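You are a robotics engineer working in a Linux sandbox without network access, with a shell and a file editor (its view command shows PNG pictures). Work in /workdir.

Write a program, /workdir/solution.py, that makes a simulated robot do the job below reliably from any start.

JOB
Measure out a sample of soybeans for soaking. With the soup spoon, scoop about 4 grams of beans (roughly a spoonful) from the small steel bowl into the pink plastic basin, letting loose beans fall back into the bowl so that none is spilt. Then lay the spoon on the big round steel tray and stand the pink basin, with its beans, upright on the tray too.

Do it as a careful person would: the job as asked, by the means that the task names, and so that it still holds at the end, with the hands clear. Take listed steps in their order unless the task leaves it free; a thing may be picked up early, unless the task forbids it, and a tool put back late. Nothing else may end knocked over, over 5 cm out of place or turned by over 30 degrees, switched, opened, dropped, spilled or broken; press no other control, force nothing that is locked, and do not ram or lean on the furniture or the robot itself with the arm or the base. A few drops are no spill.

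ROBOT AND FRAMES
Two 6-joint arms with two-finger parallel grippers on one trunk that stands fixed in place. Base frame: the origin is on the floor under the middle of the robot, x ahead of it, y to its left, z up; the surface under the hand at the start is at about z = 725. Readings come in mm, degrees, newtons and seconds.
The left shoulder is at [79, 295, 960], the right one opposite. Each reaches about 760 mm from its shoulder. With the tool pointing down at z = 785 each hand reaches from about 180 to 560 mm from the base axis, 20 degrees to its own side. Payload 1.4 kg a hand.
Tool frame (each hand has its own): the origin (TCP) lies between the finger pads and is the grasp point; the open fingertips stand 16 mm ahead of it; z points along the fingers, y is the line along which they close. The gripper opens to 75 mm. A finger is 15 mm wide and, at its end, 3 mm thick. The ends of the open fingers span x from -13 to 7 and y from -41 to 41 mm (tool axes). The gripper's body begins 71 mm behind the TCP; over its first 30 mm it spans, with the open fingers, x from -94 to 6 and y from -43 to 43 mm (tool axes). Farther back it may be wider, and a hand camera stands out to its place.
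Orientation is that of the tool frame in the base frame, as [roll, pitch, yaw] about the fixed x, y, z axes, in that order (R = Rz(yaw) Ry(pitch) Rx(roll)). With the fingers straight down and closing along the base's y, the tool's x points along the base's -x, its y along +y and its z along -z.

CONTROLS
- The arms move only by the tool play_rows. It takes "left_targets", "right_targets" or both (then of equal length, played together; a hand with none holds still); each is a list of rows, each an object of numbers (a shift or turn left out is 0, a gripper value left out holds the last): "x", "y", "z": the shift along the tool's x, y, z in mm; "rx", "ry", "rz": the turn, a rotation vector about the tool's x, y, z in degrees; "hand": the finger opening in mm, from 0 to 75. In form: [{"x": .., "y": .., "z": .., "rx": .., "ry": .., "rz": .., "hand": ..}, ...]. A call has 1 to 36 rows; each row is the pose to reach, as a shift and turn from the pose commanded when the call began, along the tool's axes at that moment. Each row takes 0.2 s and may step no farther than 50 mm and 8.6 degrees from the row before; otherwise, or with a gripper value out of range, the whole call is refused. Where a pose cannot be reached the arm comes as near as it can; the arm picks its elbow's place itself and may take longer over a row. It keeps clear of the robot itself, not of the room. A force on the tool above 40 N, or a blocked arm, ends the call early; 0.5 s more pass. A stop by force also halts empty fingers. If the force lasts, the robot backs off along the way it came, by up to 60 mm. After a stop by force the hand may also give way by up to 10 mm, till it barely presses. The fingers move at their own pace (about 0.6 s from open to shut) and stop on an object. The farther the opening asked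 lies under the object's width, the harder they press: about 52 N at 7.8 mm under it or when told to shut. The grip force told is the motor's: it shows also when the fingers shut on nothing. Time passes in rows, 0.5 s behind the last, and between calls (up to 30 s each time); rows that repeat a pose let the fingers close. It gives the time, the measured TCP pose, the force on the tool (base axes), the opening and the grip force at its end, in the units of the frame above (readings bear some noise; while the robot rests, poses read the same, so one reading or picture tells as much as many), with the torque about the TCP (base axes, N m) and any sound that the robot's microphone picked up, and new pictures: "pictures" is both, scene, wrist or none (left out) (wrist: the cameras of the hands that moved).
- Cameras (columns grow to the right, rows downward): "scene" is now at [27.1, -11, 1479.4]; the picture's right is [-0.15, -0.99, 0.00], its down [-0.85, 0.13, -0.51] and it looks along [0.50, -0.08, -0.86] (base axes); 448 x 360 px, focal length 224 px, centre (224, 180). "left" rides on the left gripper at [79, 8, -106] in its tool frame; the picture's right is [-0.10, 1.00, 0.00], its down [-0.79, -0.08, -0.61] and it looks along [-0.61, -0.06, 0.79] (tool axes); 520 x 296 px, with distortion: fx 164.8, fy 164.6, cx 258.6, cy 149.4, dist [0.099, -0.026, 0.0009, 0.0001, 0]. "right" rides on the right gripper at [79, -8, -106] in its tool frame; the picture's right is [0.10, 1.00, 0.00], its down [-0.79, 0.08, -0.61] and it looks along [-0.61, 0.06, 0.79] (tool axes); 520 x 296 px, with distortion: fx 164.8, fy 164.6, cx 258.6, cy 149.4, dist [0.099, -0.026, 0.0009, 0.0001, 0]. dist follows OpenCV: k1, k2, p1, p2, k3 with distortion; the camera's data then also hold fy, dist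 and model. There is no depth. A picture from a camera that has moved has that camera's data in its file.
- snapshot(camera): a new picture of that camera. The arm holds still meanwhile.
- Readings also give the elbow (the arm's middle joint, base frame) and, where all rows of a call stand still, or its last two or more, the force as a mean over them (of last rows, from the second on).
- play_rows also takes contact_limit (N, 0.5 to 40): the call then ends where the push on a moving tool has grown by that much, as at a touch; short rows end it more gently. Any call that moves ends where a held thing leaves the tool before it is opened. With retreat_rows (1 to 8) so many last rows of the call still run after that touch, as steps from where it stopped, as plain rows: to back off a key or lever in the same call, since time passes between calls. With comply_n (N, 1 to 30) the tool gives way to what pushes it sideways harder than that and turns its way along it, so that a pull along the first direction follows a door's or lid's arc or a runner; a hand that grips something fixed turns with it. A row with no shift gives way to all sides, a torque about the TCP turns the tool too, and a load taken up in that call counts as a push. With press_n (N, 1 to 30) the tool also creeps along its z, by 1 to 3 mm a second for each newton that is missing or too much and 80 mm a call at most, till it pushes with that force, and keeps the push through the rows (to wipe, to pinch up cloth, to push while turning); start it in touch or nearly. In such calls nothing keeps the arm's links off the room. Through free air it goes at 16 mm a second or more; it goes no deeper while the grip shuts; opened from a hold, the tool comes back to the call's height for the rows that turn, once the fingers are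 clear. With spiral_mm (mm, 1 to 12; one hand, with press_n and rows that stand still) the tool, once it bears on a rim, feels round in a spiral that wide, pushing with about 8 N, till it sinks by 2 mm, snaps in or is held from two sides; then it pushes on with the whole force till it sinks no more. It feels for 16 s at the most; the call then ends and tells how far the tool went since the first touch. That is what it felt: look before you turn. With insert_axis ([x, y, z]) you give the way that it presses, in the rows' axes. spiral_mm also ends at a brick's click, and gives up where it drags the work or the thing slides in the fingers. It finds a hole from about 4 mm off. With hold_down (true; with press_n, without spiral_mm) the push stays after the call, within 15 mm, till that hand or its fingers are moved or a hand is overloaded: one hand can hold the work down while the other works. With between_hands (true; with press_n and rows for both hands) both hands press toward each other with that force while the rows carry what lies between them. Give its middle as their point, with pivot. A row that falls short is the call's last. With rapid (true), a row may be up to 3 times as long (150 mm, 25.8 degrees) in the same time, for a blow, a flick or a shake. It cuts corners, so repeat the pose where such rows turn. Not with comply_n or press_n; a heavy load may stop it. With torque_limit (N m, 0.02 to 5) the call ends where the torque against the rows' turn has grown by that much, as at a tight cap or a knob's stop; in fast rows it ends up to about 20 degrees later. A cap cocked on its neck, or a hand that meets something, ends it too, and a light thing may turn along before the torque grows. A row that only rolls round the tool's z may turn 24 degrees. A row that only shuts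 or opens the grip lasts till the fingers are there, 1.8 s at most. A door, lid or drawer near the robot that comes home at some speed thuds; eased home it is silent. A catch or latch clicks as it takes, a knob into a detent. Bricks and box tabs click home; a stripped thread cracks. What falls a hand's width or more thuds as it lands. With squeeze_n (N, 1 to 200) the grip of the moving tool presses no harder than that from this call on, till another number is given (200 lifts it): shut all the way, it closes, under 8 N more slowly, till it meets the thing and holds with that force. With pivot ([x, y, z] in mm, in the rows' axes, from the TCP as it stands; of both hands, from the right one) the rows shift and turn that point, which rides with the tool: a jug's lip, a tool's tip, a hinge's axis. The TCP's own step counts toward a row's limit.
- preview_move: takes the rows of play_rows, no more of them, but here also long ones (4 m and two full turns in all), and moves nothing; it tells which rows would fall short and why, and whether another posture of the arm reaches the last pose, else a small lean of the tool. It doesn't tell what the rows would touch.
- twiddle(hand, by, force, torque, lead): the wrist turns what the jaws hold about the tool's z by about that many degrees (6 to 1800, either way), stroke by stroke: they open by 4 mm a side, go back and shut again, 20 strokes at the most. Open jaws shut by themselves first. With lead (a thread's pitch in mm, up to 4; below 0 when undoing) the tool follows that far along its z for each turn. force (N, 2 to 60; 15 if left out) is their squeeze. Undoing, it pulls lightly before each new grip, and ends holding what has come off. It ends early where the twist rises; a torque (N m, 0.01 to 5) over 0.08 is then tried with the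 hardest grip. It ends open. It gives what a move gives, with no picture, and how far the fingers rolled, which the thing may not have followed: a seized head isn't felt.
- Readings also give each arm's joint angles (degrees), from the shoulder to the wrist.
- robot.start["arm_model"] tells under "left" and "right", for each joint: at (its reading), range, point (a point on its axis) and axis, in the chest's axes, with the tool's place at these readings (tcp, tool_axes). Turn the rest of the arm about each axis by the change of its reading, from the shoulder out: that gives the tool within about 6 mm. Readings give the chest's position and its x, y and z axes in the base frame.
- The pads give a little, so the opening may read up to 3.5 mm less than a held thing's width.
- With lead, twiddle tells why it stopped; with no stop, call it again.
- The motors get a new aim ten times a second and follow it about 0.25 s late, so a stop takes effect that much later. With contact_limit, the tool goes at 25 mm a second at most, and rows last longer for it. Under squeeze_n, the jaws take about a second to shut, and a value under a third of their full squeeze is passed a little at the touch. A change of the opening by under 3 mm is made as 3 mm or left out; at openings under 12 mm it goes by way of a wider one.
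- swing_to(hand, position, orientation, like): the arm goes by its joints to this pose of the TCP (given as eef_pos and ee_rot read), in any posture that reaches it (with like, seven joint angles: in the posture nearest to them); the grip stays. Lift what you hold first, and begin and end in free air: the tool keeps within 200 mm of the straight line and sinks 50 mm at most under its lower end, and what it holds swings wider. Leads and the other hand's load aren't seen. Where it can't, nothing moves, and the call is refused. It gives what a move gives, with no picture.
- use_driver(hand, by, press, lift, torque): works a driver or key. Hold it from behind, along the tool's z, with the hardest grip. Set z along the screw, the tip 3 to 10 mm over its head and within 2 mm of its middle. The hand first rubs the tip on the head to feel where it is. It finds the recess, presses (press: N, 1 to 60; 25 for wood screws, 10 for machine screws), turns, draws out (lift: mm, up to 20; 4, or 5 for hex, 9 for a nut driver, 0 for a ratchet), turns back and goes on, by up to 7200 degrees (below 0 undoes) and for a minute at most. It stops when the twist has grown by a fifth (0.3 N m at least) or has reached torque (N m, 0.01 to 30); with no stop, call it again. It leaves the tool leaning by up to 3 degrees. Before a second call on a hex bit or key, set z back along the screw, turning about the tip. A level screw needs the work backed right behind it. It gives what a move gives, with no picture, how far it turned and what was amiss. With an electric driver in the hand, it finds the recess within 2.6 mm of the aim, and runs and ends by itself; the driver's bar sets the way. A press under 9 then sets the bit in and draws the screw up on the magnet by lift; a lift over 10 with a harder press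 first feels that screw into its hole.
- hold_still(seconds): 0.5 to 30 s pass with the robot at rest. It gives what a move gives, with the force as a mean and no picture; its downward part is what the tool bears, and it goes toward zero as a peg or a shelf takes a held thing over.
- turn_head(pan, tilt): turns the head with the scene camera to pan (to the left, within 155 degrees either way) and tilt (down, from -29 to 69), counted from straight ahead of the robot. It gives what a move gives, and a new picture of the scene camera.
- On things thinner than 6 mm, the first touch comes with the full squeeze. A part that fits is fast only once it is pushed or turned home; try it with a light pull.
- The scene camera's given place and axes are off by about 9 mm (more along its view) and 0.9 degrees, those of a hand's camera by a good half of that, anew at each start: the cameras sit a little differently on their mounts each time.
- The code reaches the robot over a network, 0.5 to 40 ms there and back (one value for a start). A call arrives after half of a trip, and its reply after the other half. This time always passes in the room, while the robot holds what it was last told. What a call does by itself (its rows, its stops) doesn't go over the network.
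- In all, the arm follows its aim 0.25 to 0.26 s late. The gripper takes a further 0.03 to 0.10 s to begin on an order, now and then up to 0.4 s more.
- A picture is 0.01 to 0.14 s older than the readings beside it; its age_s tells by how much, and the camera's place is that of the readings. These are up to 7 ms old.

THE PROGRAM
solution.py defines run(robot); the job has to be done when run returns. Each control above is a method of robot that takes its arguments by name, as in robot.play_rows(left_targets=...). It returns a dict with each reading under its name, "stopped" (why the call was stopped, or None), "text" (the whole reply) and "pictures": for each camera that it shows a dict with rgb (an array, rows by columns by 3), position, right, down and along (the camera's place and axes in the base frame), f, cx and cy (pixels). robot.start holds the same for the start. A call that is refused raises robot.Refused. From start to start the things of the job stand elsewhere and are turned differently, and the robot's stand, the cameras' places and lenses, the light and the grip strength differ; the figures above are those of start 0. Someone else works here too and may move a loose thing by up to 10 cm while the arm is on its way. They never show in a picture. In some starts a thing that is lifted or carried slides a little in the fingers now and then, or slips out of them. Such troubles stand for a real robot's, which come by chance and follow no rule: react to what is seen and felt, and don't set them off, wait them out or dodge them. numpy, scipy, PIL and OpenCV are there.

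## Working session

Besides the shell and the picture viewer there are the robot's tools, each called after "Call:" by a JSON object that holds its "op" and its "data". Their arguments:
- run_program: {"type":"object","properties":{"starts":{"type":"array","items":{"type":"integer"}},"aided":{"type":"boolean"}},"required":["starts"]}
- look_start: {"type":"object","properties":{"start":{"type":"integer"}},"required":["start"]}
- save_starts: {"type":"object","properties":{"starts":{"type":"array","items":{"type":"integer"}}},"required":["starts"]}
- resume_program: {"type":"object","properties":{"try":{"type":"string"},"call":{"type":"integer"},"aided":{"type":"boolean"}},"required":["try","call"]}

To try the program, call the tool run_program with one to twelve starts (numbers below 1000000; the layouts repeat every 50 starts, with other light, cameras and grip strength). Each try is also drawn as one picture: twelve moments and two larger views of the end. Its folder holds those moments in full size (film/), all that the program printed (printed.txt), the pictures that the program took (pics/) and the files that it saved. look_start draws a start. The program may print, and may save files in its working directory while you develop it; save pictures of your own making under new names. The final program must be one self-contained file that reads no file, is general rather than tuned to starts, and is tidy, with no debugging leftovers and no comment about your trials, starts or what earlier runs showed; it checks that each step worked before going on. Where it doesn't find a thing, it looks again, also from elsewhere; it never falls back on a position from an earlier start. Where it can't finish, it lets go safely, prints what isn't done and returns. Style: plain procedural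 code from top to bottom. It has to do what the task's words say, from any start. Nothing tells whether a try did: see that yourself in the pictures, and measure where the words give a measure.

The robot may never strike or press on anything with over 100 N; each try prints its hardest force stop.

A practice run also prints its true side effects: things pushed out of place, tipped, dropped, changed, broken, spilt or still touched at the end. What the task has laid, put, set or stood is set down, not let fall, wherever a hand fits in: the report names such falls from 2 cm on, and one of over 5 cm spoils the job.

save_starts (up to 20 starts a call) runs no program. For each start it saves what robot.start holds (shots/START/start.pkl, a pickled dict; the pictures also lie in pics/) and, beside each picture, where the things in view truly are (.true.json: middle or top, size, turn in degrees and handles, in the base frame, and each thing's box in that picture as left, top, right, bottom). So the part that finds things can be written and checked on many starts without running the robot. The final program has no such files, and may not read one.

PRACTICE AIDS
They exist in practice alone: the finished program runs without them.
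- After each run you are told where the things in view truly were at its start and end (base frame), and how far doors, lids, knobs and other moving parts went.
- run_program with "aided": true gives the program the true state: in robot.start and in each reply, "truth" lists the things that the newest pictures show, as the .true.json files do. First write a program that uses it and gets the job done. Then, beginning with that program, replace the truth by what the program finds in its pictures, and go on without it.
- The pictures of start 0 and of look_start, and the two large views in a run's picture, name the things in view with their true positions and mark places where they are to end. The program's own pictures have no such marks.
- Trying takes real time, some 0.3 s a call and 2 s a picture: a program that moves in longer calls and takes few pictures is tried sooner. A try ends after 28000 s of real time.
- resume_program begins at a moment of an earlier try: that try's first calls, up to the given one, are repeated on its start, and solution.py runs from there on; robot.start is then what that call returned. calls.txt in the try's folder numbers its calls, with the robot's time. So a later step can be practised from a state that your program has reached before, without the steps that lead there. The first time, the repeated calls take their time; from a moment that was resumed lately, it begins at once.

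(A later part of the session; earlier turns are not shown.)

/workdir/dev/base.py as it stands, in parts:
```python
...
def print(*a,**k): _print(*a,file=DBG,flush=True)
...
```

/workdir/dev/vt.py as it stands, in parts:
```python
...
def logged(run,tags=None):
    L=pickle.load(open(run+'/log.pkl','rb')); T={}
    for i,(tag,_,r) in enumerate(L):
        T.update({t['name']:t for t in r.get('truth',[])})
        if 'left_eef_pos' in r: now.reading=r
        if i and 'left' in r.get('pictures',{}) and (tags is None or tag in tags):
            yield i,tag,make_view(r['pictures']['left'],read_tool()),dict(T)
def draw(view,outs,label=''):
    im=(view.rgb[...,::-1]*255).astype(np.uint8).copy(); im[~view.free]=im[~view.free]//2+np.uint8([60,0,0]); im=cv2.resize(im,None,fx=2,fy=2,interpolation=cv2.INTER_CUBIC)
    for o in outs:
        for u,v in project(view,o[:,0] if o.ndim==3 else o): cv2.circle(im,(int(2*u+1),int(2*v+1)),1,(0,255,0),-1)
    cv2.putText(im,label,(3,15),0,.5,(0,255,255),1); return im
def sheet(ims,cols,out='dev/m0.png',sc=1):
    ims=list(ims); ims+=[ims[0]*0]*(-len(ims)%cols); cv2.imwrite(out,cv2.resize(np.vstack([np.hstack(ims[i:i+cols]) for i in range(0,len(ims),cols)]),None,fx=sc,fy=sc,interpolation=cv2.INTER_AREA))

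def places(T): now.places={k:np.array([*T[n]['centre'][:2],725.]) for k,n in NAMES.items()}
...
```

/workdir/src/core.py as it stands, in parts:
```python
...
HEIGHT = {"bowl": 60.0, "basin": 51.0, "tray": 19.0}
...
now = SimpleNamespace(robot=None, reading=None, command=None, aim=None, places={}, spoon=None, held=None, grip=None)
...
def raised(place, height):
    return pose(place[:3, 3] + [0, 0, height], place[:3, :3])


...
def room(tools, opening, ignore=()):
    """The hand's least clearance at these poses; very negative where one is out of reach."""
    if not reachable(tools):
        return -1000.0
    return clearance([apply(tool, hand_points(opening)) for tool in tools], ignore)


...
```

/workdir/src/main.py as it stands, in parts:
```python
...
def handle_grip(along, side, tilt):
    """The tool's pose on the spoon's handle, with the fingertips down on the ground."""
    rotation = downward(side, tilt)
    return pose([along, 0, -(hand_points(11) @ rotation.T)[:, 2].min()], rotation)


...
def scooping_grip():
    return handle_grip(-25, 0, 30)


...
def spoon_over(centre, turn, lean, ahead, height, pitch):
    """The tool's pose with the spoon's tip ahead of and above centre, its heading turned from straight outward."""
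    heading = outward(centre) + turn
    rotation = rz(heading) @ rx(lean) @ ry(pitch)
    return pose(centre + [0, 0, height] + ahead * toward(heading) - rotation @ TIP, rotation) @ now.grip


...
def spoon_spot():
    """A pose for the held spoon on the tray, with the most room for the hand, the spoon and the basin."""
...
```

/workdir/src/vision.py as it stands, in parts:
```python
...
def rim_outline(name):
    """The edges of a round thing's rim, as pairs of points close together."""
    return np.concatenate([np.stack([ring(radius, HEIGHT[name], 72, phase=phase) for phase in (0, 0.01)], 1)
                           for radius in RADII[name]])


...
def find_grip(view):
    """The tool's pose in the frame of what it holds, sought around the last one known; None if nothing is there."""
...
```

```bash
cd /workdir; grep -v "   want" runs/027_start129/dbg.txt | tail -14 | cut -c1-260; python3 - <<'E'
import json
for n in range(50):
    T={t['name']:t for c in('scene','left','right') for t in json.load(open(f'/workdir/shots/{n}/pics/000_{c}.true.json'))['things']}
    import numpy as np
    d=lambda k:int(np.hypot(T[k]['centre'][0]-60,T[k]['centre'][1]-300))
    print(n,[ (int(T[k]['centre'][0]),int(T[k]['centre'][1]),d(k)) for k in ('steel bowl','plastic basin','round tray')],end=' | ' if n%2==0 else '\n')
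E
```

```text
   round bowl [522.5  22.2 719.7] 0.32 0.63 0.54
   round basin [483.6   3.4 717.1] 0.00 0.10 0.64
STROKE 73 -10
[51] play_rows scoop t=62.4 p=[462.7, -15.9, 842.9] F=[-6.6, 3.1, -1.5] w=11.0
[52] play_rows scoop t=66.1 p=[472.1, -13.7, 812.5] F=[0.5, -1.0, -2.3] w=11.0
WAY bowl [[20, 85, -10], [30, 90, -10], [40, 95, -10], [50, 105, -10], [60, 115, -10], [70, 120, -10], [80, 130, 0], [90, 130, 0], [100, 130, 0], [110, 120, -10]]
WAY basin [[20, 60, -20]]
[53] play_rows scoop t=73.9 p=[418.4, 127.1, 818.5] F=[2.2, -0.8, -0.3] w=11.0
[54] play_rows lay t=75.1 p=[418.3, 124.7, 758.4] F=[-0.2, 0.1, 1.1] w=11.0
[55] play_rows lay t=76.0 p=[419.4, 123.1, 750.5] F=[-0.6, 0.3, 2.9] w=11.0
[56] play_rows lay t=76.8 p=[421.2, 119.9, 748.6] F=[-7.6, 0.5, 5.8] w=11.0
[57] play_rows lay t=78.1 p=[420.8, 121.9, 743.1] F=[-3.7, 0.7, 2.2] w=30.0
[58] play_rows lay t=79.5 p=[421.2, 124.2, 821.1] F=[0.3, 0.2, -2.6] w=30.0
[59] play_rows lay t=80.6 p=[419.5, 123.6, 881.1] F=[-3.5, 0.5, -2.6] w=30.0
0 [(420, 50, 438), (557, 205, 505), (360, -178, 564)] | 1 [(465, 87, 457), (481, 276, 421), (360, -178, 564)]
2 [(470, 100, 456), (443, 355, 386), (410, -128, 552)] | 3 [(500, 57, 502), (578, 238, 521), (410, -228, 633)]
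4 [(420, 100, 411), (529, 253, 471), (360, -128, 522)] | 5 [(420, 100, 411), (485, 246, 428), (360, -128, 522)]
6 [(520, 0, 549), (557, 275, 497), (460, -228, 662)] | 7 [(520, 100, 501), (669, 233, 612), (460, -128, 585)]
8 [(508, 70, 503), (562, 275, 502), (360, -178, 564)] | 9 [(494, 45, 503), (674, 188, 624), (460, -228, 662)]
10 [(520, 0, 549), (629, 197, 578), (460, -228, 662)] | 11 [(520, 79, 510), (604, 297, 544), (460, -178, 623)]
12 [(470, 100, 456), (504, 378, 450), (410, -128, 552)] | 13 [(470, 50, 480), (554, 230, 498), (410, -178, 592)]
14 [(420, 0, 468), (515, 163, 475), (360, -228, 607)] | 15 [(520, 50, 523), (693, 205, 640), (460, -178, 623)]
16 [(570, 91, 551), (579, 267, 520), (460, -178, 623)] | 17 [(470, 50, 480), (554, 290, 494), (410, -178, 592)]
18 [(520, 100, 501), (612, 327, 552), (460, -128, 585)] | 19 [(569, 84, 552), (618, 283, 558), (460, -178, 623)]
20 [(420, 50, 438), (492, 300, 432), (360, -178, 564)] | 21 [(470, 100, 456), (526, 356, 469), (410, -128, 552)]
22 [(480, 156, 444), (684, 234, 627), (460, -178, 623)] | 23 [(420, 100, 411), (511, 294, 451), (360, -128, 522)]
24 [(520, 50, 523), (637, 231, 581), (460, -178, 623)] | 25 [(420, 50, 438), (410, 239, 355), (360, -178, 564)]
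26 [(408, 130, 387), (583, 210, 530), (460, -178, 623)] | 27 [(420, 100, 411), (548, 281, 488), (360, -128, 522)]
28 [(495, 21, 516), (462, 183, 418), (410, -228, 633)] | 29 [(520, 0, 549), (672, 177, 624), (460, -228, 662)]
30 [(614, 53, 606), (649, 216, 594), (460, -228, 662)] | 31 [(470, 50, 480), (592, 250, 534), (410, -178, 592)]
32 [(520, 50, 523), (620, 230, 564), (460, -178, 623)] | 33 [(583, 70, 571), (529, 337, 470), (460, -178, 623)]
34 [(420, 100, 411), (484, 262, 425), (360, -128, 522)] | 35 [(520, 50, 523), (662, 280, 602), (460, -178, 623)]
36 [(342, 140, 324), (573, 187, 525), (332, -142, 518)] | 37 [(470, 50, 480), (627, 242, 569), (410, -178, 592)]
38 [(470, 100, 456), (525, 280, 465), (410, -128, 552)] | 39 [(504, 99, 487), (461, 315, 401), (360, -178, 564)]
40 [(470, 100, 456), (582, 271, 522), (410, -128, 552)] | 41 [(420, 50, 438), (529, 267, 470), (360, -178, 564)]
42 [(470, 50, 480), (624, 184, 575), (410, -178, 592)] | 43 [(470, 100, 456), (592, 303, 532), (410, -128, 552)]
44 [(363, 29, 406), (538, 168, 495), (410, -228, 633)] | 45 [(420, 50, 438), (561, 248, 503), (360, -178, 564)]
46 [(428, 36, 452), (673, 155, 629), (460, -228, 662)] | 47 [(574, 29, 581), (572, 259, 513), (410, -228, 633)]
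48 [(470, 0, 508), (501, 226, 447), (410, -228, 633)] | 49 [(470, 50, 480), (549, 225, 494), (410, -178, 592)]
```

```bash
cd /workdir; cat > dev/t18.py <<'E'
exec(open('src/core.py').read()); exec(open('src/vision.py').read()); exec(open('src/main.py').read())
np.set_printoptions(precision=1, suppress=True, linewidth=170)
def dbg(*a): pass
import time
now.places={'tray':np.array([460,-228,725.]),'bowl':np.array([522,22,720.]),'basin':np.array([665,180,710.])}
now.held='spoon'
for tilt in (22,26,30,36):
  now.grip=handle_grip(-25,0,tilt)
  print('tilt',tilt)
  for pitch in [20,*range(30,121,10)]:
    rows=[]
    for turn in range(60,181,5):
        for lean in range(0,-55,-10):
            ahead, height = (30, 32) if pitch == 20 else (0, -5)
            tool = spoon_over(now.places['basin'], turn, lean, ahead, HEIGHT['basin'] + height, pitch)
            if room([tool],11)>9: rows.append((turn,lean))
    print(pitch,{l:(min(t for t,m in rows if m==l),max(t for t,m in rows if m==l)) for l in sorted({l for _,l in rows},reverse=True)})
E
python3 dev/t18.py
```

```text
tilt 22
20 {-20: (60, 85), -30: (60, 100), -40: (60, 115), -50: (60, 120)}
30 {-20: (60, 90)}
40 {-20: (65, 100), -30: (65, 125), -40: (65, 135)}
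50 {-20: (75, 125), -30: (70, 145), -40: (70, 150), -50: (70, 155)}
60 {-20: (85, 165), -30: (80, 165), -40: (80, 165), -50: (80, 165)}
70 {0: (140, 180), -10: (115, 180), -20: (95, 180), -30: (85, 180), -40: (85, 180), -50: (85, 180)}
80 {0: (125, 180), -10: (110, 180), -20: (100, 180), -30: (90, 180), -40: (90, 180), -50: (90, 180)}
90 {0: (120, 180), -10: (110, 180), -20: (100, 180), -30: (100, 180), -40: (100, 180), -50: (100, 180)}
100 {0: (115, 180), -10: (110, 180), -20: (105, 180), -30: (105, 180), -40: (105, 180), -50: (105, 180)}
110 {-10: (120, 180), -20: (120, 180), -30: (120, 180), -40: (120, 180), -50: (120, 180)}
120 {}
tilt 26
20 {-10: (60, 60), -20: (60, 80), -30: (60, 100), -40: (60, 110), -50: (60, 120)}
30 {-10: (60, 60), -20: (60, 90)}
40 {-20: (65, 95), -30: (65, 120), -40: (65, 130)}
50 {-20: (70, 115), -30: (70, 140), -40: (70, 145), -50: (70, 150)}
60 {-20: (85, 150), -30: (75, 160), -40: (75, 160), -50: (75, 165)}
70 {0: (150, 180), -10: (115, 180), -20: (90, 180), -30: (80, 180), -40: (85, 180), -50: (80, 175)}
80 {0: (130, 180), -10: (110, 180), -20: (95, 180), -30: (90, 180), -40: (90, 180), -50: (90, 180)}
90 {0: (120, 180), -10: (110, 180), -20: (100, 180), -30: (95, 180), -40: (95, 180), -50: (95, 180)}
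100 {0: (115, 180), -10: (110, 180), -20: (105, 180), -30: (100, 180), -40: (105, 180), -50: (100, 180)}
110 {0: (120, 180), -10: (120, 180), -20: (115, 180), -30: (115, 180), -40: (115, 180), -50: (115, 180)}
120 {}
tilt 30
20 {-10: (60, 60), -20: (60, 80), -30: (60, 95), -40: (60, 105), -50: (60, 115)}
30 {-10: (60, 60), -20: (60, 85)}
40 {-20: (65, 95), -30: (65, 115), -40: (65, 125)}
50 {-20: (70, 110), -30: (70, 130), -40: (70, 140), -50: (70, 145)}
60 {-20: (80, 140), -30: (75, 155), -40: (75, 155), -50: (75, 160)}
70 {0: (175, 180), -10: (120, 175), -20: (90, 175), -30: (80, 175), -40: (80, 175), -50: (80, 175)}
80 {0: (130, 180), -10: (110, 180), -20: (95, 180), -30: (85, 180), -40: (85, 180), -50: (85, 180)}
90 {0: (125, 180), -10: (110, 180), -20: (100, 180), -30: (95, 180), -40: (95, 180), -50: (95, 180)}
100 {0: (120, 180), -10: (110, 180), -20: (105, 180), -30: (100, 180), -40: (100, 180), -50: (100, 180)}
110 {0: (115, 180), -10: (110, 180), -20: (110, 180), -30: (110, 180), -40: (110, 180), -50: (110, 180)}
120 {}
tilt 36
20 {-10: (60, 65), -20: (60, 80), -30: (60, 90), -40: (60, 100), -50: (60, 110)}
30 {-10: (60, 65), -20: (60, 85)}
40 {-20: (60, 90), -30: (60, 110), -40: (60, 120)}
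50 {-20: (65, 100), -30: (65, 125), -40: (65, 135), -50: (65, 140)}
60 {-20: (70, 125), -30: (70, 145), -40: (70, 150), -50: (70, 155)}
70 {-20: (85, 160), -30: (80, 165), -40: (80, 165), -50: (75, 165)}
80 {0: (140, 180), -10: (115, 180), -20: (90, 180), -30: (85, 180), -40: (85, 180), -50: (85, 180)}
90 {0: (125, 180), -10: (110, 180), -20: (100, 180), -30: (90, 180), -40: (90, 180), -50: (90, 180)}
100 {0: (120, 180), -10: (110, 180), -20: (100, 180), -30: (95, 180), -40: (95, 180), -50: (95, 180)}
110 {0: (120, 180), -10: (110, 180), -20: (105, 180), -30: (105, 180), -40: (105, 180), -50: (105, 180)}
120 {0: (120, 180), -10: (120, 180), -20: (120, 180), -30: (115, 180), -40: (115, 180), -50: (115, 180)}
```

```bash
cd /workdir; grep -v "   want" runs/027_start146/dbg.txt | tail -24 | cut -c1-200;  grep "round tray" runs/027_start146/dbg.txt | awk 'NR%8==1' | head -20; grep "^   grip" runs/027_start146/dbg.txt | tr -d '[]' | awk '{x+=$2;y+=$3;z+=$4;p+=$6; if(NR%12==1) printf "%.0f,%.0f,%.0f,%.0f | ",x,y,z,p}'
```

```text
   round bowl [427.   29.  733.3] 0.53 0.75 0.67
LOAD bowl 11.3
WAY bowl [[20, 70, 0], [30, 70, 0], [40, 90, -10], [50, 100, -10], [60, 110, -10], [70, 120, -10], [80, 135, 0], [90, 135, 0], [100, 135, 0], [110, 135, 0], [120, 130, 0]]
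WAY bowl [[20, 70, 0], [30, 70, 0], [40, 90, -10], [50, 100, -10], [60, 110, -10], [70, 120, -10], [80, 135, 0], [90, 135, 0], [100, 135, 0], [110, 135, 0], [120, 130, 0]]
[498] play_rows at bowl t=1016.0 p=[369.5, 1.2, 862.5] F=[3.5, -4.2, -0.3] w=10.9
[499] snapshot at bowl t=None p=None F=None w=None
   grip [ 0.4 -0.7 -0.9] [-0.  -0.1  0.4] 0.53 0.86
   round bowl [426.5  27.9 734.1] 0.53 0.76 0.67
LOAD bowl 11.2
WAY bowl [[20, 70, 0], [30, 70, 0], [40, 90, -10], [50, 100, -10], [60, 110, -10], [70, 120, -10], [80, 135, 0], [90, 135, 0], [100, 135, 0], [110, 135, 0], [120, 130, 0]]
[500] play_rows at bowl t=1023.5 p=[413.7, 85.0, 869.8] F=[0.2, -0.7, 3.0] w=10.9
[501] snapshot tip120 t=None p=None F=None w=None
[502] play_rows tip120 t=1028.7 p=[369.5, 0.5, 864.6] F=[-2.0, 2.8, -2.2] w=10.9
FINAL 4.9744496
TRAYSPOT None -10
[503] play_rows tip120 t=1036.8 p=[539.9, 184.8, 902.8] F=[2.2, 0.3, 0.2] w=10.9
[504] play_rows tip120 t=1037.9 p=[523.7, 185.0, 823.2] F=[-7.1, -0.8, 1.1] w=10.9
[505] play_rows lay t=1039.0 p=[518.8, 183.2, 761.3] F=[-3.1, 0.1, 1.4] w=10.9
[506] play_rows lay t=1040.2 p=[526.4, 184.1, 752.3] F=[-3.1, -1.2, 2.4] w=10.9
[507] play_rows lay t=1040.9 p=[522.0, 184.0, 742.4] F=[2.1, -0.6, 1.7] w=10.9
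[508] play_rows lay t=1041.6 p=[525.1, 182.2, 742.7] F=[2.1, 0.3, 1.1] w=10.9
[509] play_rows lay t=1042.9 p=[525.2, 182.1, 740.7] F=[-3.5, 0.3, 3.4] w=30.0
[510] play_rows lay t=1044.2 p=[522.0, 183.2, 813.5] F=[-2.6, -0.9, -1.5] w=30.0
[511] play_rows lay t=1045.3 p=[524.2, 183.5, 875.0] F=[-1.6, -0.3, -2.1] w=30.0
   round tray [ 466.3 -219.8  725. ] 0.74 0.75 1.00
5,-4,-0,1 | 7,-6,1,2 | 7,-6,2,3 | 7,-6,2,4 | 5,-5,-0,1 | 8,-5,1,5 | 9,-6,3,7 | 8,-6,1,5 | 11,-7,-1,12 | 
```

```bash
cd /workdir; cat > dev/t19.py <<'E'
exec(open('src/core.py').read()); exec(open('src/vision.py').read()); exec(open('src/main.py').read())
np.set_printoptions(precision=1, suppress=True, linewidth=170)
L=[]
def dbg(*a): L.append(a)
import time
for tray,bowl in (((466,-220),(427,29)),((460,-228),(520,0)),((475,-240),(427,29))):
  now.places={'tray':np.array([*tray,725.]),'bowl':np.array([*bowl,725.]),'basin':np.array([673,155,725.])}
  now.held='spoon'
  for tilt in (18,30,42):
    for along,dz in ((-25,0),(-35,3),(-15,3)):
      now.grip=raised(handle_grip(along,0,tilt),dz); t=time.time()
      try: s=spoon_spot(); print(tray,tilt,along,L[-1][1],'%.1f'%L[-1][2],'lean %.0f'%np.degrees(np.arcsin(s[2,1])),'pitch %.0f'%np.degrees(np.arcsin(-s[2,0])),'%.1fs'%(time.time()-t))
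      except Failed as e: print(tray,tilt,along,e)
E
python3 dev/t19.py
```

```text
(466, -220) 18 -25 [-15.6  88.6   4.   12.1] 14.3 lean 0 pitch -0 0.1s
(466, -220) 18 -35 [12.2 68.9  4.  12.8] 15.0 lean -10 pitch -0 0.1s
(466, -220) 18 -15 [12.2 68.9  4.  12.8] 15.0 lean -10 pitch -0 0.1s
(466, -220) 30 -25 [ 8.7 49.2  4.  11.4] 9.5 lean -10 pitch -0 0.1s
(466, -220) 30 -35 [35.  60.6  4.  13.8] 15.0 lean -10 pitch -0 0.1s
(466, -220) 30 -15 [ 8.7 49.2  4.  11.4] 15.0 lean -10 pitch -0 0.1s
(466, -220) 42 -25 [35.  60.6  4.  13.8] 14.1 lean -10 pitch -0 0.1s
(466, -220) 42 -35 [35.  60.6  4.  13.8] 6.5 lean -10 pitch -0 0.1s
(466, -220) 42 -15 [35.  60.6  4.  13.8] 15.0 lean -10 pitch -0 0.1s
(460, -228) 18 -25 [12.2 68.9  4.  11.9] 14.0 lean -10 pitch -0 0.1s
(460, -228) 18 -35 [12.2 68.9  4.  11.9] 15.0 lean -10 pitch -0 0.1s
(460, -228) 18 -15 [12.2 68.9  4.  11.9] 15.0 lean -10 pitch -0 0.1s
(460, -228) 30 -25 [ 8.7 49.2  4.  10.5] 8.7 lean -10 pitch -0 0.1s
(460, -228) 30 -35 [35.  60.6  4.  12.9] 14.3 lean -10 pitch -0 0.1s
(460, -228) 30 -15 [ 8.7 49.2  4.  10.5] 11.9 lean -10 pitch -0 0.1s
(460, -228) 42 -25 [35.  60.6  4.  12.9] 13.0 lean -10 pitch -0 0.1s
(460, -228) 42 -35 [35.  60.6  4.  12.9] 5.4 lean -10 pitch -0 0.1s
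(460, -228) 42 -15 [35.  60.6  4.  12.9] 14.3 lean -10 pitch -0 0.1s
(475, -240) 18 -25 [-15.6  88.6   4.   11.5] 8.5 lean -10 pitch -0 0.1s
(475, -240) 18 -35 [15.6 88.6  4.  13.7] 10.6 lean -10 pitch -0 0.1s
(475, -240) 18 -15 [-15.6  88.6   4.   11.5] 9.7 lean -10 pitch -0 0.1s
(475, -240) 30 -25 [-35.   60.6   4.    8.4] 5.6 lean -10 pitch -0 0.1s
(475, -240) 30 -35 [15.6 88.6  4.  13.7] 7.7 lean -10 pitch -0 0.1s
(475, -240) 30 -15 [-12.2  68.9   4.   10.5] 7.7 lean -10 pitch -0 0.1s
(475, -240) 42 -25 [12.2 68.9  4.  12.2] 6.9 lean -10 pitch -0 0.1s
(475, -240) 42 -35 [-68.9  57.9   4.    5.7] 5.6 lean 0 pitch -0 0.1s
(475, -240) 42 -15 [-25.   43.3   4.    8.1] 5.4 lean -10 pitch -0 0.1s
```

```bash
cd /workdir; grep -n "round tray" runs/027_start146/dbg.txt | head; cat > dev/t20.py <<'E'
exec(open('dev/vt.py').read()); exec(open('src/main.py').read())
L=pickle.load(open('runs/027_start146/log.pkl','rb'))
print(L[499][1])
now.held='spoon'; now.grip=handle_grip(-25,0,30)
for i,tag,v,T in logged('runs/027_start146'):
    if i>45 and not tag.startswith('tip') and (i%7==0 or i>490):
        now.grip=find_grip(v); g=now.grip
        print(i,g[:3,3],Rotation.from_matrix(scooping_grip()[:3,:3].T@g[:3,:3]).as_rotvec(degrees=True))
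E
python3 -W ignore dev/t20.py
```

```text
6:   round tray [ 466.3 -219.8  725. ] 0.74 0.75 1.00
106:   round tray [ 479.6 -239.5  737.7] 0.28 0.61 0.43
130:   round tray [ 481.5 -240.6  733.8] 0.29 0.55 0.49
144:   round tray [ 511.5 -313.9  733.3] 0.30 0.41 0.72
{'tray': array([ 511.5, -313.9,  733.3]), 'bowl': array([427. ,  29. , 733.3]), 'basin': array([670.7, 150.2, 737.4])}
49 [-29.7   5.   16.4] [ 0.4  1.4 -0.7]
63 [-32.7   6.3  16.2] [-0.5  4.1  0.7]
98 [-32.2   5.2  16.4] [ 0.2  2.8 -0.3]
126 [-32.5   4.6  16.1] [ 0.5  3.5 -0.8]
147 [-29.4   4.3  16.1] [ 0.5  1.1 -0.8]
161 [-41.8   4.4  17.8] [ 1.2  3.8 -2. ]
196 [-29.7   4.4  17.4] [ 0.5  0.7 -0.8]
210 [-32.5   4.2  17.1] [ 0.4  3.6 -0.7]
224 [-32.7   6.2  16.7] [-0.3  3.4  0.4]
259 [-31.8   6.4  16.1] [-0.2  3.8  0.3]
266 [-31.7   7.4  15.3] [-0.2  3.7  0.3]
287 [-35.6   5.5  14.6] [-0.5 15.9  0.9]
343 [-32.    6.7  12.5] [-1.2  8.4  1.6]
378 [-32.5   6.2  12.9] [-0.6  6.9  0.7]
385 [-31.1   6.3  12.8] [-0.2  5.6  0.1]
406 [-33.    6.4  14.8] [-0.6  5.7  0.7]
441 [-32.9   7.   14.7] [-0.8  6.   1.1]
462 [-34.7   6.4  14.9] [-0.7 11.1  1.1]
492 [-32.5   6.4  13.8] [-0.5  5.9  0.7]
497 [-29.6   5.5  13.4] [-0.   4.6 -0.1]
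499 [-29.8   5.2  13.8] [ 0.1  4.4 -0.3]
```

```bash
cd /workdir; cat > dev/t21.py <<'E'
import pickle,glob,re,numpy as np,collections
NAMES=dict(bowl="steel bowl", basin="plastic basin", tray="round tray")
rows=[]
for run in sorted(glob.glob('runs/02[5-8]*')):
    try: L=pickle.load(open(run+'/log.pkl','rb'))
    except Exception: continue
    T={}; TT=[]
    for _,_,r in L:
        T.update({t['name']:t for t in r.get('truth',[])}); TT.append(dict(T))
    for l in open(run+'/dbg.txt'):
        m=re.match(r'\[(\d+)\] (\w+) (.*?) t=',l)
        if m: i=int(m[1]); tag=m[3]
        m=re.match(r'\s+round (\w+) \[(.*)\] (\S+) (\S+) (\S+)',l)
        if m and NAMES[m[1]] in TT[i]:
            p=np.array(m[2].split(),float); sc,ma,sh=map(float,m.groups()[2:])
            if sc>.1 and ma>.4 and sh>.35: rows.append((m[1],tag,np.hypot(*(p[:2]-TT[i][NAMES[m[1]]]['centre'][:2])),sc,ma,sh,run,i))
pickle.dump(rows,open('/tmp/rows.pkl','wb'))
D=collections.defaultdict(list)
for r in rows: D[r[0],r[1] if not r[1].startswith('tip') else 'tip'].append(r)
for k,v in sorted(D.items()):
    e=np.array([r[2] for r in v]); m=np.array([r[4] for r in v]); s=np.array([r[3] for r in v])
    print(k,len(v),'err med %.0f p90 %.0f max %.0f'%(np.median(e),np.percentile(e,90),e.max()),'match min %.2f p10 %.2f'%(m.min(),np.percentile(m,10)),'score min %.2f'%s.min())
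for r in rows:
    if r[2]>32: print(r[0],r[1],'%.0f'%r[2],*r[3:])
E
python3 dev/t21.py
```

```text
('basin', 'at basin') 147 err med 7 p90 12 max 47 match min 0.48 p10 0.83 score min 0.35
('basin', 'hover') 16 err med 8 p90 20 max 30 match min 0.64 p10 0.76 score min 0.29
('basin', 'lifted') 10 err med 8 p90 18 max 52 match min 0.63 p10 0.76 score min 0.38
('basin', 'near') 4 err med 10 p90 14 max 15 match min 0.77 p10 0.77 score min 0.32
('basin', 'near basin') 9 err med 8 p90 13 max 13 match min 0.62 p10 0.78 score min 0.50
('basin', 'stood') 9 err med 8 p90 28 max 86 match min 0.51 p10 0.75 score min 0.36
('basin', 'survey') 32 err med 13 p90 18 max 20 match min 0.86 p10 0.87 score min 0.90
('bowl', 'at basin') 4 err med 9 p90 10 max 11 match min 0.57 p10 0.60 score min 0.18
('bowl', 'at bowl') 459 err med 8 p90 17 max 22 match min 0.63 p10 0.71 score min 0.32
('bowl', 'at tray') 8 err med 15 p90 18 max 19 match min 0.67 p10 0.68 score min 0.32
('bowl', 'carry') 8 err med 10 p90 14 max 18 match min 0.69 p10 0.70 score min 0.27
('bowl', 'hover') 17 err med 12 p90 21 max 28 match min 0.57 p10 0.61 score min 0.25
('bowl', 'lifted') 10 err med 10 p90 15 max 16 match min 0.47 p10 0.48 score min 0.23
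('bowl', 'near') 2 err med 6 p90 6 max 6 match min 0.68 p10 0.68 score min 0.19
('bowl', 'survey') 32 err med 9 p90 23 max 23 match min 0.67 p10 0.73 score min 0.63
('tray', 'at bowl') 322 err med 12 p90 32 max 100 match min 0.41 p10 0.62 score min 0.21
('tray', 'at tray') 11 err med 12 p90 25 max 25 match min 0.57 p10 0.68 score min 0.34
('tray', 'carry') 4 err med 9 p90 18 max 21 match min 0.62 p10 0.62 score min 0.27
('tray', 'hover') 20 err med 13 p90 25 max 29 match min 0.45 p10 0.65 score min 0.22
('tray', 'stood') 9 err med 10 p90 63 max 116 match min 0.48 p10 0.50 score min 0.21
('tray', 'survey') 32 err med 10 p90 17 max 19 match min 0.59 p10 0.68 score min 0.57
basin lifted 52 0.39 0.63 0.47 runs/026_start17 53
tray at bowl 34 0.38 0.72 0.49 runs/027_start101 44
tray at bowl 33 0.23 0.47 0.5 runs/027_start109 23
tray at bowl 34 0.36 0.65 0.64 runs/027_start109 37
tray at bowl 34 0.36 0.62 0.64 runs/027_start109 42
tray at bowl 33 0.37 0.66 0.61 runs/027_start109 57
tray at bowl 32 0.36 0.62 0.64 runs/027_start109 82
tray at bowl 40 0.34 0.66 0.44 runs/027_start109 87
tray at bowl 35 0.42 0.65 0.58 runs/027_start115 49
tray at bowl 34 0.42 0.66 0.58 runs/027_start115 169
tray at bowl 35 0.41 0.65 0.56 runs/027_start115 300
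tray stood 116 0.31 0.62 0.54 runs/027_start115 530
basin stood 86 0.36 0.51 0.71 runs/027_start115 530
tray stood 50 0.23 0.48 0.43 runs/027_start125 110
tray at bowl 55 0.32 0.48 0.57 runs/027_start129 50
tray at bowl 100 0.3 0.41 0.72 runs/027_start146 63
basin at basin 47 0.64 0.57 0.81 runs/027_start146 92
tray at bowl 53 0.44 0.52 0.67 runs/027_start148 62
tray at bowl 33 0.33 0.45 0.5 runs/027_start148 71
tray at bowl 34 0.31 0.46 0.5 runs/027_start148 81
tray at bowl 34 0.33 0.46 0.5 runs/027_start148 86
tray at bowl 41 0.32 0.47 0.47 runs/027_start148 91
tray at bowl 39 0.36 0.45 0.57 runs/027_start148 107
tray at bowl 49 0.32 0.49 0.61 runs/028_start109 33
tray at bowl 35 0.36 0.63 0.63 runs/028_start109 39
tray at bowl 34 0.37 0.63 0.64 runs/028_start109 44
tray at bowl 43 0.28 0.57 0.61 runs/028_start109 46
tray at bowl 35 0.36 0.63 0.64 runs/028_start109 52
tray at bowl 33 0.3 0.6 0.6 runs/028_start109 59
tray at bowl 33 0.38 0.65 0.6 runs/028_start109 78
tray at bowl 33 0.34 0.64 0.61 runs/028_start109 85
tray at bowl 35 0.37 0.64 0.62 runs/028_start109 91
tray at bowl 33 0.37 0.62 0.62 runs/028_start109 104
tray at bowl 36 0.34 0.62 0.61 runs/028_start109 111
tray at bowl 37 0.35 0.65 0.57 runs/028_start109 124
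tray at bowl 35 0.34 0.69 0.44 runs/028_start109 135
tray at bowl 35 0.35 0.63 0.58 runs/028_start109 137
tray at bowl 32 0.38 0.63 0.64 runs/028_start109 148
```

```bash
cd /workdir; cat > dev/t22.py <<'E'
exec(open('dev/vt.py').read())
import re
ims=[]
for run,idx in (('runs/027_start115',530),('runs/027_start125',110),('runs/027_start146',92),('runs/026_start17',53),('runs/027_start146',63),('runs/027_start109',37)):
    txt=open(run+'/dbg.txt').read(); blk=txt[txt.index(f'[{idx}] snapshot'):]; blk=blk[:blk.index('\n[')]; print(blk)
    for i,tag,v,T in logged(run):
        if i==idx:
            outs=[rim_outline(m[1])+np.array(m[2].split(),float) for m in re.finditer(r'round (\w+) \[(.*)\]',blk)]
            ims.append(draw(v,outs,f'{run} {idx}')); break
sheet(ims,2,sc=.8)
E
python3 -W ignore dev/t22.py; grep -A22 "^\[530\]" runs/027_start115/dbg.txt | cut -c1-150
```

```text
[530] snapshot stood t=None p=None F=None w=None
   round tray [ 544.2 -257.7  718.2] 0.31 0.62 0.54
   round basin [ 473.  -287.   726.4] 0.36 0.51 0.71
[110] snapshot stood t=None p=None F=None w=None
   round tray [ 314.  -196.9  727.2] 0.23 0.48 0.43
   round bowl [350.  -53.1 719.2] 0.00 0.13 0.53
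   round basin [ 305.9 -226.2  740.1] 0.61 0.87 0.82
[92] snapshot at basin t=None p=None F=None w=None
   grip [ 1.  -0.1 -0.2] [0.  0.4 0.4] 0.70 0.85
   round basin [717.4 141.1 732.9] 0.64 0.57 0.81
[53] snapshot lifted t=None p=None F=None w=None
   grip [1.1 3.7 0. ] [ 0.   3.2 -0.7] 0.67 0.85
   round bowl [468.6  41.4 708.2] 0.34 0.58 0.62
   round basin [507.8 267.1 730.4] 0.39 0.63 0.47
STROKE 64 0
[63] snapshot at bowl t=None p=None F=None w=None
   grip [ 1.3 -2.1  0.3] [-0.   9.9  2.4] 0.64 0.89
   round tray [ 511.5 -313.9  733.3] 0.30 0.41 0.72
   round bowl [422.7  25.6 732.9] 0.45 0.75 0.59
LOAD bowl 12.3
WAY bowl [[20, 75, 0], [30, 75, 0], [40, 95, -10], [50, 105, -10], [60, 115, -10], [70, 125, -10], [80, 140, 0], [90, 140, 0], [100, 140, 0], [110, 140, 0], [120, 130, 0]]
[37] snapshot at bowl t=None p=None F=None w=None
   grip [ 1.1  0.6 -0.6] [ 0.   0.3 -0.1] 0.56 0.84
   round tray [ 440.  -200.6  712. ] 0.36 0.65 0.64
   round bowl [495.4  47.  712.5] 0.44 0.76 0.70
   round basin [480.6  20.  713.6] 0.00 0.21 0.79
LOAD bowl 14.5
WAY bowl [[20, 65, 0], [30, 65, 0], [40, 85, -10], [50, 95, -10], [60, 105, -10], [70, 115, -10], [80, 130, 0], [90, 130, 0], [100, 130, 0], [110, 130, 0], [120, 125, 0]]
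[530] snapshot stood t=None p=None F=None w=None
   round tray [ 544.2 -257.7  718.2] 0.31 0.62 0.54
   round basin [ 473.  -287.   726.4] 0.36 0.51 0.71
[531] play_rows hover t=1045.7 p=[421.9, -153.0, 848.1] F=[-3.5, 8.2, 0.2] w=33.5
   want [ 425.5 -156.9  846.6] off [-3.6  3.9  1.5]
[532] snapshot hover t=None p=None F=None w=None
   round tray [ 455.7 -204.   741.3] 0.22 0.74 0.42
   round bowl [512.7  37.9 721.8] 0.06 0.58 0.15
   round basin [ 400.5 -247.7  745. ] 0.50 0.83 0.63
   spoon [ 483.9 -166.7  737.9    9.5] 0.57
[533] play_rows survey t=1052.5 p=[242.9, 488.1, 928.5] F=[6.3, 4.3, -0.1] w=33.5
   want [250. 480. 960.] off [ -7.1   8.1 -31.5]
[534] snapshot survey t=None p=None F=None w=None
   round tray [ 462.5 -196.5  725. ] 0.83 0.80 1.00
   round bowl [523.1  37.5 725. ] 0.73 0.75 1.00
   round basin [ 411.8 -248.4  725. ] 0.95 0.88 1.00
```

View /workdir/dev/m0.png

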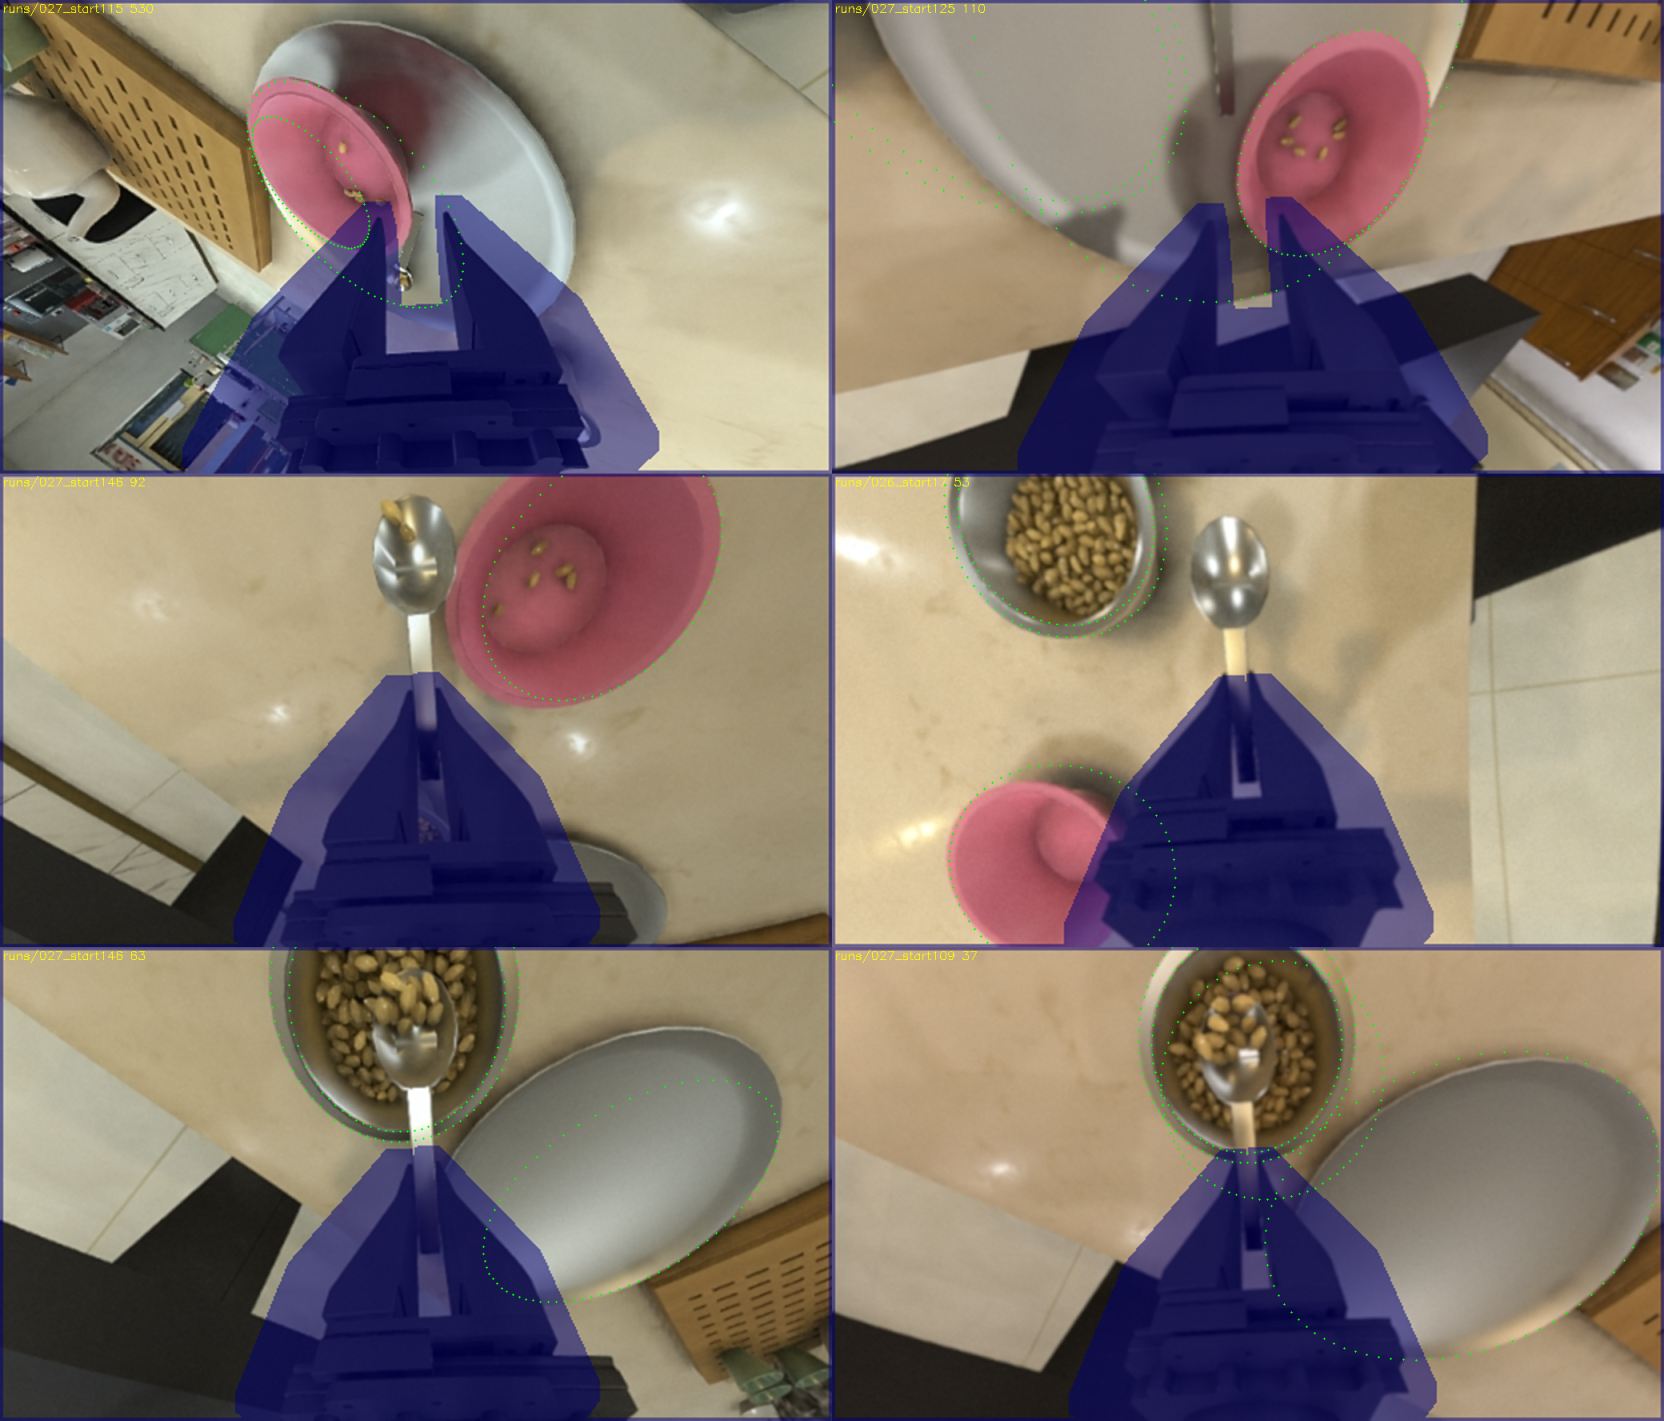

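```bash
cd /workdir; cat > dev/pol2.py <<'E'
import numpy as np
rng=np.random.default_rng(0)
W=7.4
def trial(up0,gain,aim,top,allow,relax,N=14):
    u0=rng.uniform(14,29); up=up0; c=0; stuck=0; seen_stuck=0; pours=0; cb=rng.normal()*.03
    for n in range(N):
        cs=c*(1+cb)+rng.normal()*.25
        if cs>W-0.9-relax*(n>=6): break
        mu=.55*(u0-up)-.15*c; new=int(max(0,round(mu+rng.normal()*(1+.25*max(mu,0)))))
        load=stuck+new; seen=max(0,load*rng.uniform(.95,1.25)+rng.normal()*.4*(load>0))
        need=W-cs
        up+=np.clip(gain*(seen-seen_stuck-min(need,aim)),-3,4); up=max(up,-2)
        stuck=rng.binomial(stuck,.7)+rng.binomial(new,min(.4,.03*new))
        if seen-seen_stuck>0.6 and seen-allow*seen_stuck<need+top+(n>=9)*.7: c+=load-stuck; pours+=1
        seen_stuck=stuck*rng.uniform(.95,1.25)
    else: n+=1
    return c,n,pours
for up0 in (10,13):
 for gain in (.6,1):
  for aim in (4,6):
   for top,allow in ((1.5,.7),(2,.7),(2,1)):
        R=np.array([trial(up0,gain,aim,top,allow,1) for _ in range(2000)]); h=np.bincount(np.clip(R[:,0],4,11),minlength=12)[4:]/20
        print(up0,gain,aim,top,allow,' '.join(f'{i+4}:{x:4.1f}' for i,x in enumerate(h)),f'scoops {R[:,1].mean():.1f} p90 {np.percentile(R[:,1],90):.0f} pours {R[:,2].mean():.1f}')
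E
python3 dev/pol2.py
```

```text
10 0.6 4 1.5 0.7 4: 0.0 5: 0.8 6:17.9 7:39.5 8:28.4 9:11.0 10: 2.0 11: 0.3 scoops 4.5 p90 7 pours 2.2
10 0.6 4 2 0.7 4: 0.0 5: 0.3 6:14.0 7:37.3 8:29.8 9:14.3 10: 3.5 11: 0.8 scoops 4.0 p90 6 pours 2.1
10 0.6 4 2 1 4: 0.0 5: 0.1 6: 7.0 7:34.0 8:30.3 9:17.3 10: 8.2 11: 3.0 scoops 3.5 p90 6 pours 2.1
10 0.6 6 1.5 0.7 4: 0.0 5: 1.2 6:19.3 7:38.5 8:27.1 9: 9.9 10: 3.2 11: 0.7 scoops 4.6 p90 7 pours 2.1
10 0.6 6 2 0.7 4: 0.0 5: 0.5 6:15.4 7:35.0 8:29.9 9:14.8 10: 3.3 11: 1.2 scoops 4.2 p90 7 pours 2.1
10 0.6 6 2 1 4: 0.0 5: 0.2 6: 8.5 7:30.9 8:26.9 9:20.0 10: 8.8 11: 4.8 scoops 3.7 p90 6 pours 2.1
10 1 4 1.5 0.7 4: 0.0 5: 0.9 6:17.6 7:39.6 8:28.4 9:10.8 10: 2.1 11: 0.4 scoops 4.4 p90 7 pours 2.2
10 1 4 2 0.7 4: 0.0 5: 0.3 6:12.4 7:39.1 8:28.8 9:14.6 10: 4.0 11: 0.7 scoops 3.8 p90 6 pours 2.2
10 1 4 2 1 4: 0.0 5: 0.1 6: 7.6 7:37.5 8:30.2 9:15.4 10: 6.2 11: 3.0 scoops 3.4 p90 6 pours 2.1
10 1 6 1.5 0.7 4: 0.0 5: 0.8 6:18.5 7:38.8 8:28.6 9:10.5 10: 2.5 11: 0.3 scoops 4.6 p90 7 pours 2.1
10 1 6 2 0.7 4: 0.0 5: 0.5 6:14.4 7:35.8 8:28.1 9:16.3 10: 4.0 11: 0.9 scoops 4.1 p90 6 pours 2.1
10 1 6 2 1 4: 0.0 5: 0.2 6: 9.1 7:31.9 8:30.6 9:17.1 10: 7.6 11: 3.5 scoops 3.7 p90 6 pours 2.1
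13 0.6 4 1.5 0.7 4: 0.0 5: 0.6 6:16.8 7:41.9 8:29.6 9: 9.2 10: 1.6 11: 0.3 scoops 4.3 p90 6 pours 2.4
13 0.6 4 2 0.7 4: 0.0 5: 0.1 6:12.2 7:38.8 8:31.4 9:14.1 10: 2.8 11: 0.6 scoops 4.0 p90 6 pours 2.5
13 0.6 4 2 1 4: 0.0 5: 0.1 6: 8.5 7:37.8 8:29.1 9:17.1 10: 5.5 11: 2.0 scoops 3.7 p90 6 pours 2.5
13 0.6 6 1.5 0.7 4: 0.0 5: 0.8 6:18.1 7:40.4 8:27.8 9:10.6 10: 2.1 11: 0.3 scoops 4.4 p90 7 pours 2.3
13 0.6 6 2 0.7 4: 0.0 5: 0.7 6:12.8 7:38.0 8:30.2 9:14.7 10: 3.1 11: 0.5 scoops 4.0 p90 6 pours 2.3
13 0.6 6 2 1 4: 0.0 5: 0.1 6: 7.7 7:34.4 8:30.9 9:18.8 10: 5.7 11: 2.5 scoops 3.6 p90 6 pours 2.3
13 1 4 1.5 0.7 4: 0.0 5: 0.7 6:17.2 7:41.3 8:30.6 9: 9.0 10: 1.3 11: 0.0 scoops 4.2 p90 6 pours 2.4
13 1 4 2 0.7 4: 0.0 5: 0.3 6:11.6 7:39.8 8:31.2 9:13.8 10: 2.9 11: 0.3 scoops 3.9 p90 6 pours 2.4
13 1 4 2 1 4: 0.0 5: 0.2 6: 9.2 7:37.8 8:30.6 9:15.7 10: 5.0 11: 1.5 scoops 3.7 p90 6 pours 2.4
13 1 6 1.5 0.7 4: 0.0 5: 0.5 6:19.5 7:40.5 8:27.2 9:10.0 10: 2.0 11: 0.3 scoops 4.5 p90 7 pours 2.4
13 1 6 2 0.7 4: 0.0 5: 0.5 6:13.0 7:37.5 8:31.7 9:13.7 10: 3.1 11: 0.6 scoops 4.0 p90 6 pours 2.3
13 1 6 2 1 4: 0.0 5: 0.2 6: 8.4 7:33.9 8:30.6 9:17.4 10: 6.6 11: 2.8 scoops 3.7 p90 6 pours 2.3
```

```bash
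cd /workdir; python3 - <<'E'
s=open('dev/pol2.py').read()
s=s[:s.index('for up0 in')]+'''
for up0 in (13,):
 for gain in (1,):
  for aim in (3,4,5):
   for top,allow in ((1,0),(1.5,0),(2,0),(1,.5),(1.3,.5),(1.6,.5),(1,.7),(1.6,.3)):
        R=np.array([trial(up0,gain,aim,top,allow,1) for _ in range(3000)]); h=np.bincount(np.clip(R[:,0],4,11),minlength=12)[4:]/30
        print(up0,gain,aim,top,allow,' '.join(f'{i+4}:{x:4.1f}' for i,x in enumerate(h)),f'scoops {R[:,1].mean():.1f} p90 {np.percentile(R[:,1],90):.0f} pours {R[:,2].mean():.1f}')
'''
exec(s)
E
```

```text
13 1 3 1 0 4: 0.4 5: 4.7 6:34.0 7:44.3 8:15.3 9: 1.3 10: 0.0 11: 0.0 scoops 6.1 p90 11 pours 2.6
13 1 3 1.5 0 4: 0.2 5: 2.5 6:28.1 7:42.2 8:22.9 9: 4.0 10: 0.0 11: 0.0 scoops 5.3 p90 9 pours 2.5
13 1 3 2 0 4: 0.1 5: 1.9 6:21.6 7:42.2 8:26.2 9: 7.7 10: 0.3 11: 0.0 scoops 4.8 p90 8 pours 2.5
13 1 3 1 0.5 4: 0.0 5: 1.4 6:28.3 7:47.1 8:20.1 9: 2.9 10: 0.1 11: 0.0 scoops 5.1 p90 8 pours 2.5
13 1 3 1.3 0.5 4: 0.0 5: 1.2 6:23.4 7:44.7 8:25.2 9: 5.1 10: 0.3 11: 0.0 scoops 4.7 p90 7 pours 2.5
13 1 3 1.6 0.5 4: 0.0 5: 0.6 6:18.1 7:45.2 8:29.2 9: 6.4 10: 0.5 11: 0.1 scoops 4.4 p90 6 pours 2.5
13 1 3 1 0.7 4: 0.0 5: 1.1 6:22.7 7:47.8 8:22.9 9: 5.1 10: 0.4 11: 0.1 scoops 4.7 p90 7 pours 2.5
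13 1 3 1.6 0.3 4: 0.0 5: 1.2 6:22.8 7:44.1 8:26.1 9: 5.6 10: 0.2 11: 0.0 scoops 4.7 p90 7 pours 2.5
13 1 4 1 0 4: 1.9 5: 5.1 6:36.4 7:40.1 8:15.2 9: 1.2 10: 0.0 11: 0.0 scoops 6.5 p90 12 pours 2.4
13 1 4 1.5 0 4: 0.6 5: 3.1 6:29.7 7:42.8 8:20.7 9: 3.1 10: 0.0 11: 0.0 scoops 5.6 p90 10 pours 2.4
13 1 4 2 0 4: 0.5 5: 2.0 6:21.7 7:42.4 8:25.6 9: 7.4 10: 0.5 11: 0.0 scoops 5.0 p90 9 pours 2.5
13 1 4 1 0.5 4: 0.0 5: 1.8 6:29.5 7:44.5 8:20.8 9: 3.0 10: 0.3 11: 0.0 scoops 5.2 p90 8 pours 2.5
13 1 4 1.3 0.5 4: 0.0 5: 0.9 6:24.0 7:46.1 8:23.6 9: 4.9 10: 0.4 11: 0.0 scoops 4.8 p90 7 pours 2.4
13 1 4 1.6 0.5 4: 0.0 5: 0.8 6:19.2 7:44.1 8:27.5 9: 7.3 10: 0.9 11: 0.1 scoops 4.5 p90 7 pours 2.5
13 1 4 1 0.7 4: 0.0 5: 1.3 6:24.9 7:43.8 8:23.7 9: 5.4 10: 0.8 11: 0.2 scoops 4.8 p90 7 pours 2.4
13 1 4 1.6 0.3 4: 0.1 5: 1.5 6:24.7 7:41.2 8:26.0 9: 6.1 10: 0.4 11: 0.0 scoops 4.9 p90 8 pours 2.5
13 1 5 1 0 4: 3.3 5: 6.1 6:35.4 7:38.7 8:14.9 9: 1.6 10: 0.0 11: 0.0 scoops 6.8 p90 13 pours 2.4
13 1 5 1.5 0 4: 1.5 5: 3.9 6:30.9 7:38.9 8:20.8 9: 3.8 10: 0.1 11: 0.0 scoops 5.9 p90 11 pours 2.4
13 1 5 2 0 4: 0.4 5: 2.3 6:25.7 7:39.6 8:23.9 9: 7.4 10: 0.7 11: 0.0 scoops 5.2 p90 9 pours 2.4
13 1 5 1 0.5 4: 0.2 5: 2.3 6:30.6 7:43.8 8:19.7 9: 3.0 10: 0.4 11: 0.0 scoops 5.5 p90 9 pours 2.4
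13 1 5 1.3 0.5 4: 0.0 5: 1.8 6:25.7 7:43.3 8:23.2 9: 5.4 10: 0.4 11: 0.0 scoops 5.0 p90 8 pours 2.4
13 1 5 1.6 0.5 4: 0.0 5: 1.3 6:22.0 7:41.0 8:27.6 9: 7.2 10: 0.8 11: 0.1 scoops 4.7 p90 7 pours 2.4
13 1 5 1 0.7 4: 0.0 5: 0.8 6:26.7 7:43.6 8:22.8 9: 5.2 10: 0.7 11: 0.1 scoops 4.9 p90 7 pours 2.4
13 1 5 1.6 0.3 4: 0.2 5: 1.8 6:24.9 7:41.9 8:25.4 9: 5.6 10: 0.3 11: 0.0 scoops 5.1 p90 8 pours 2.4
```

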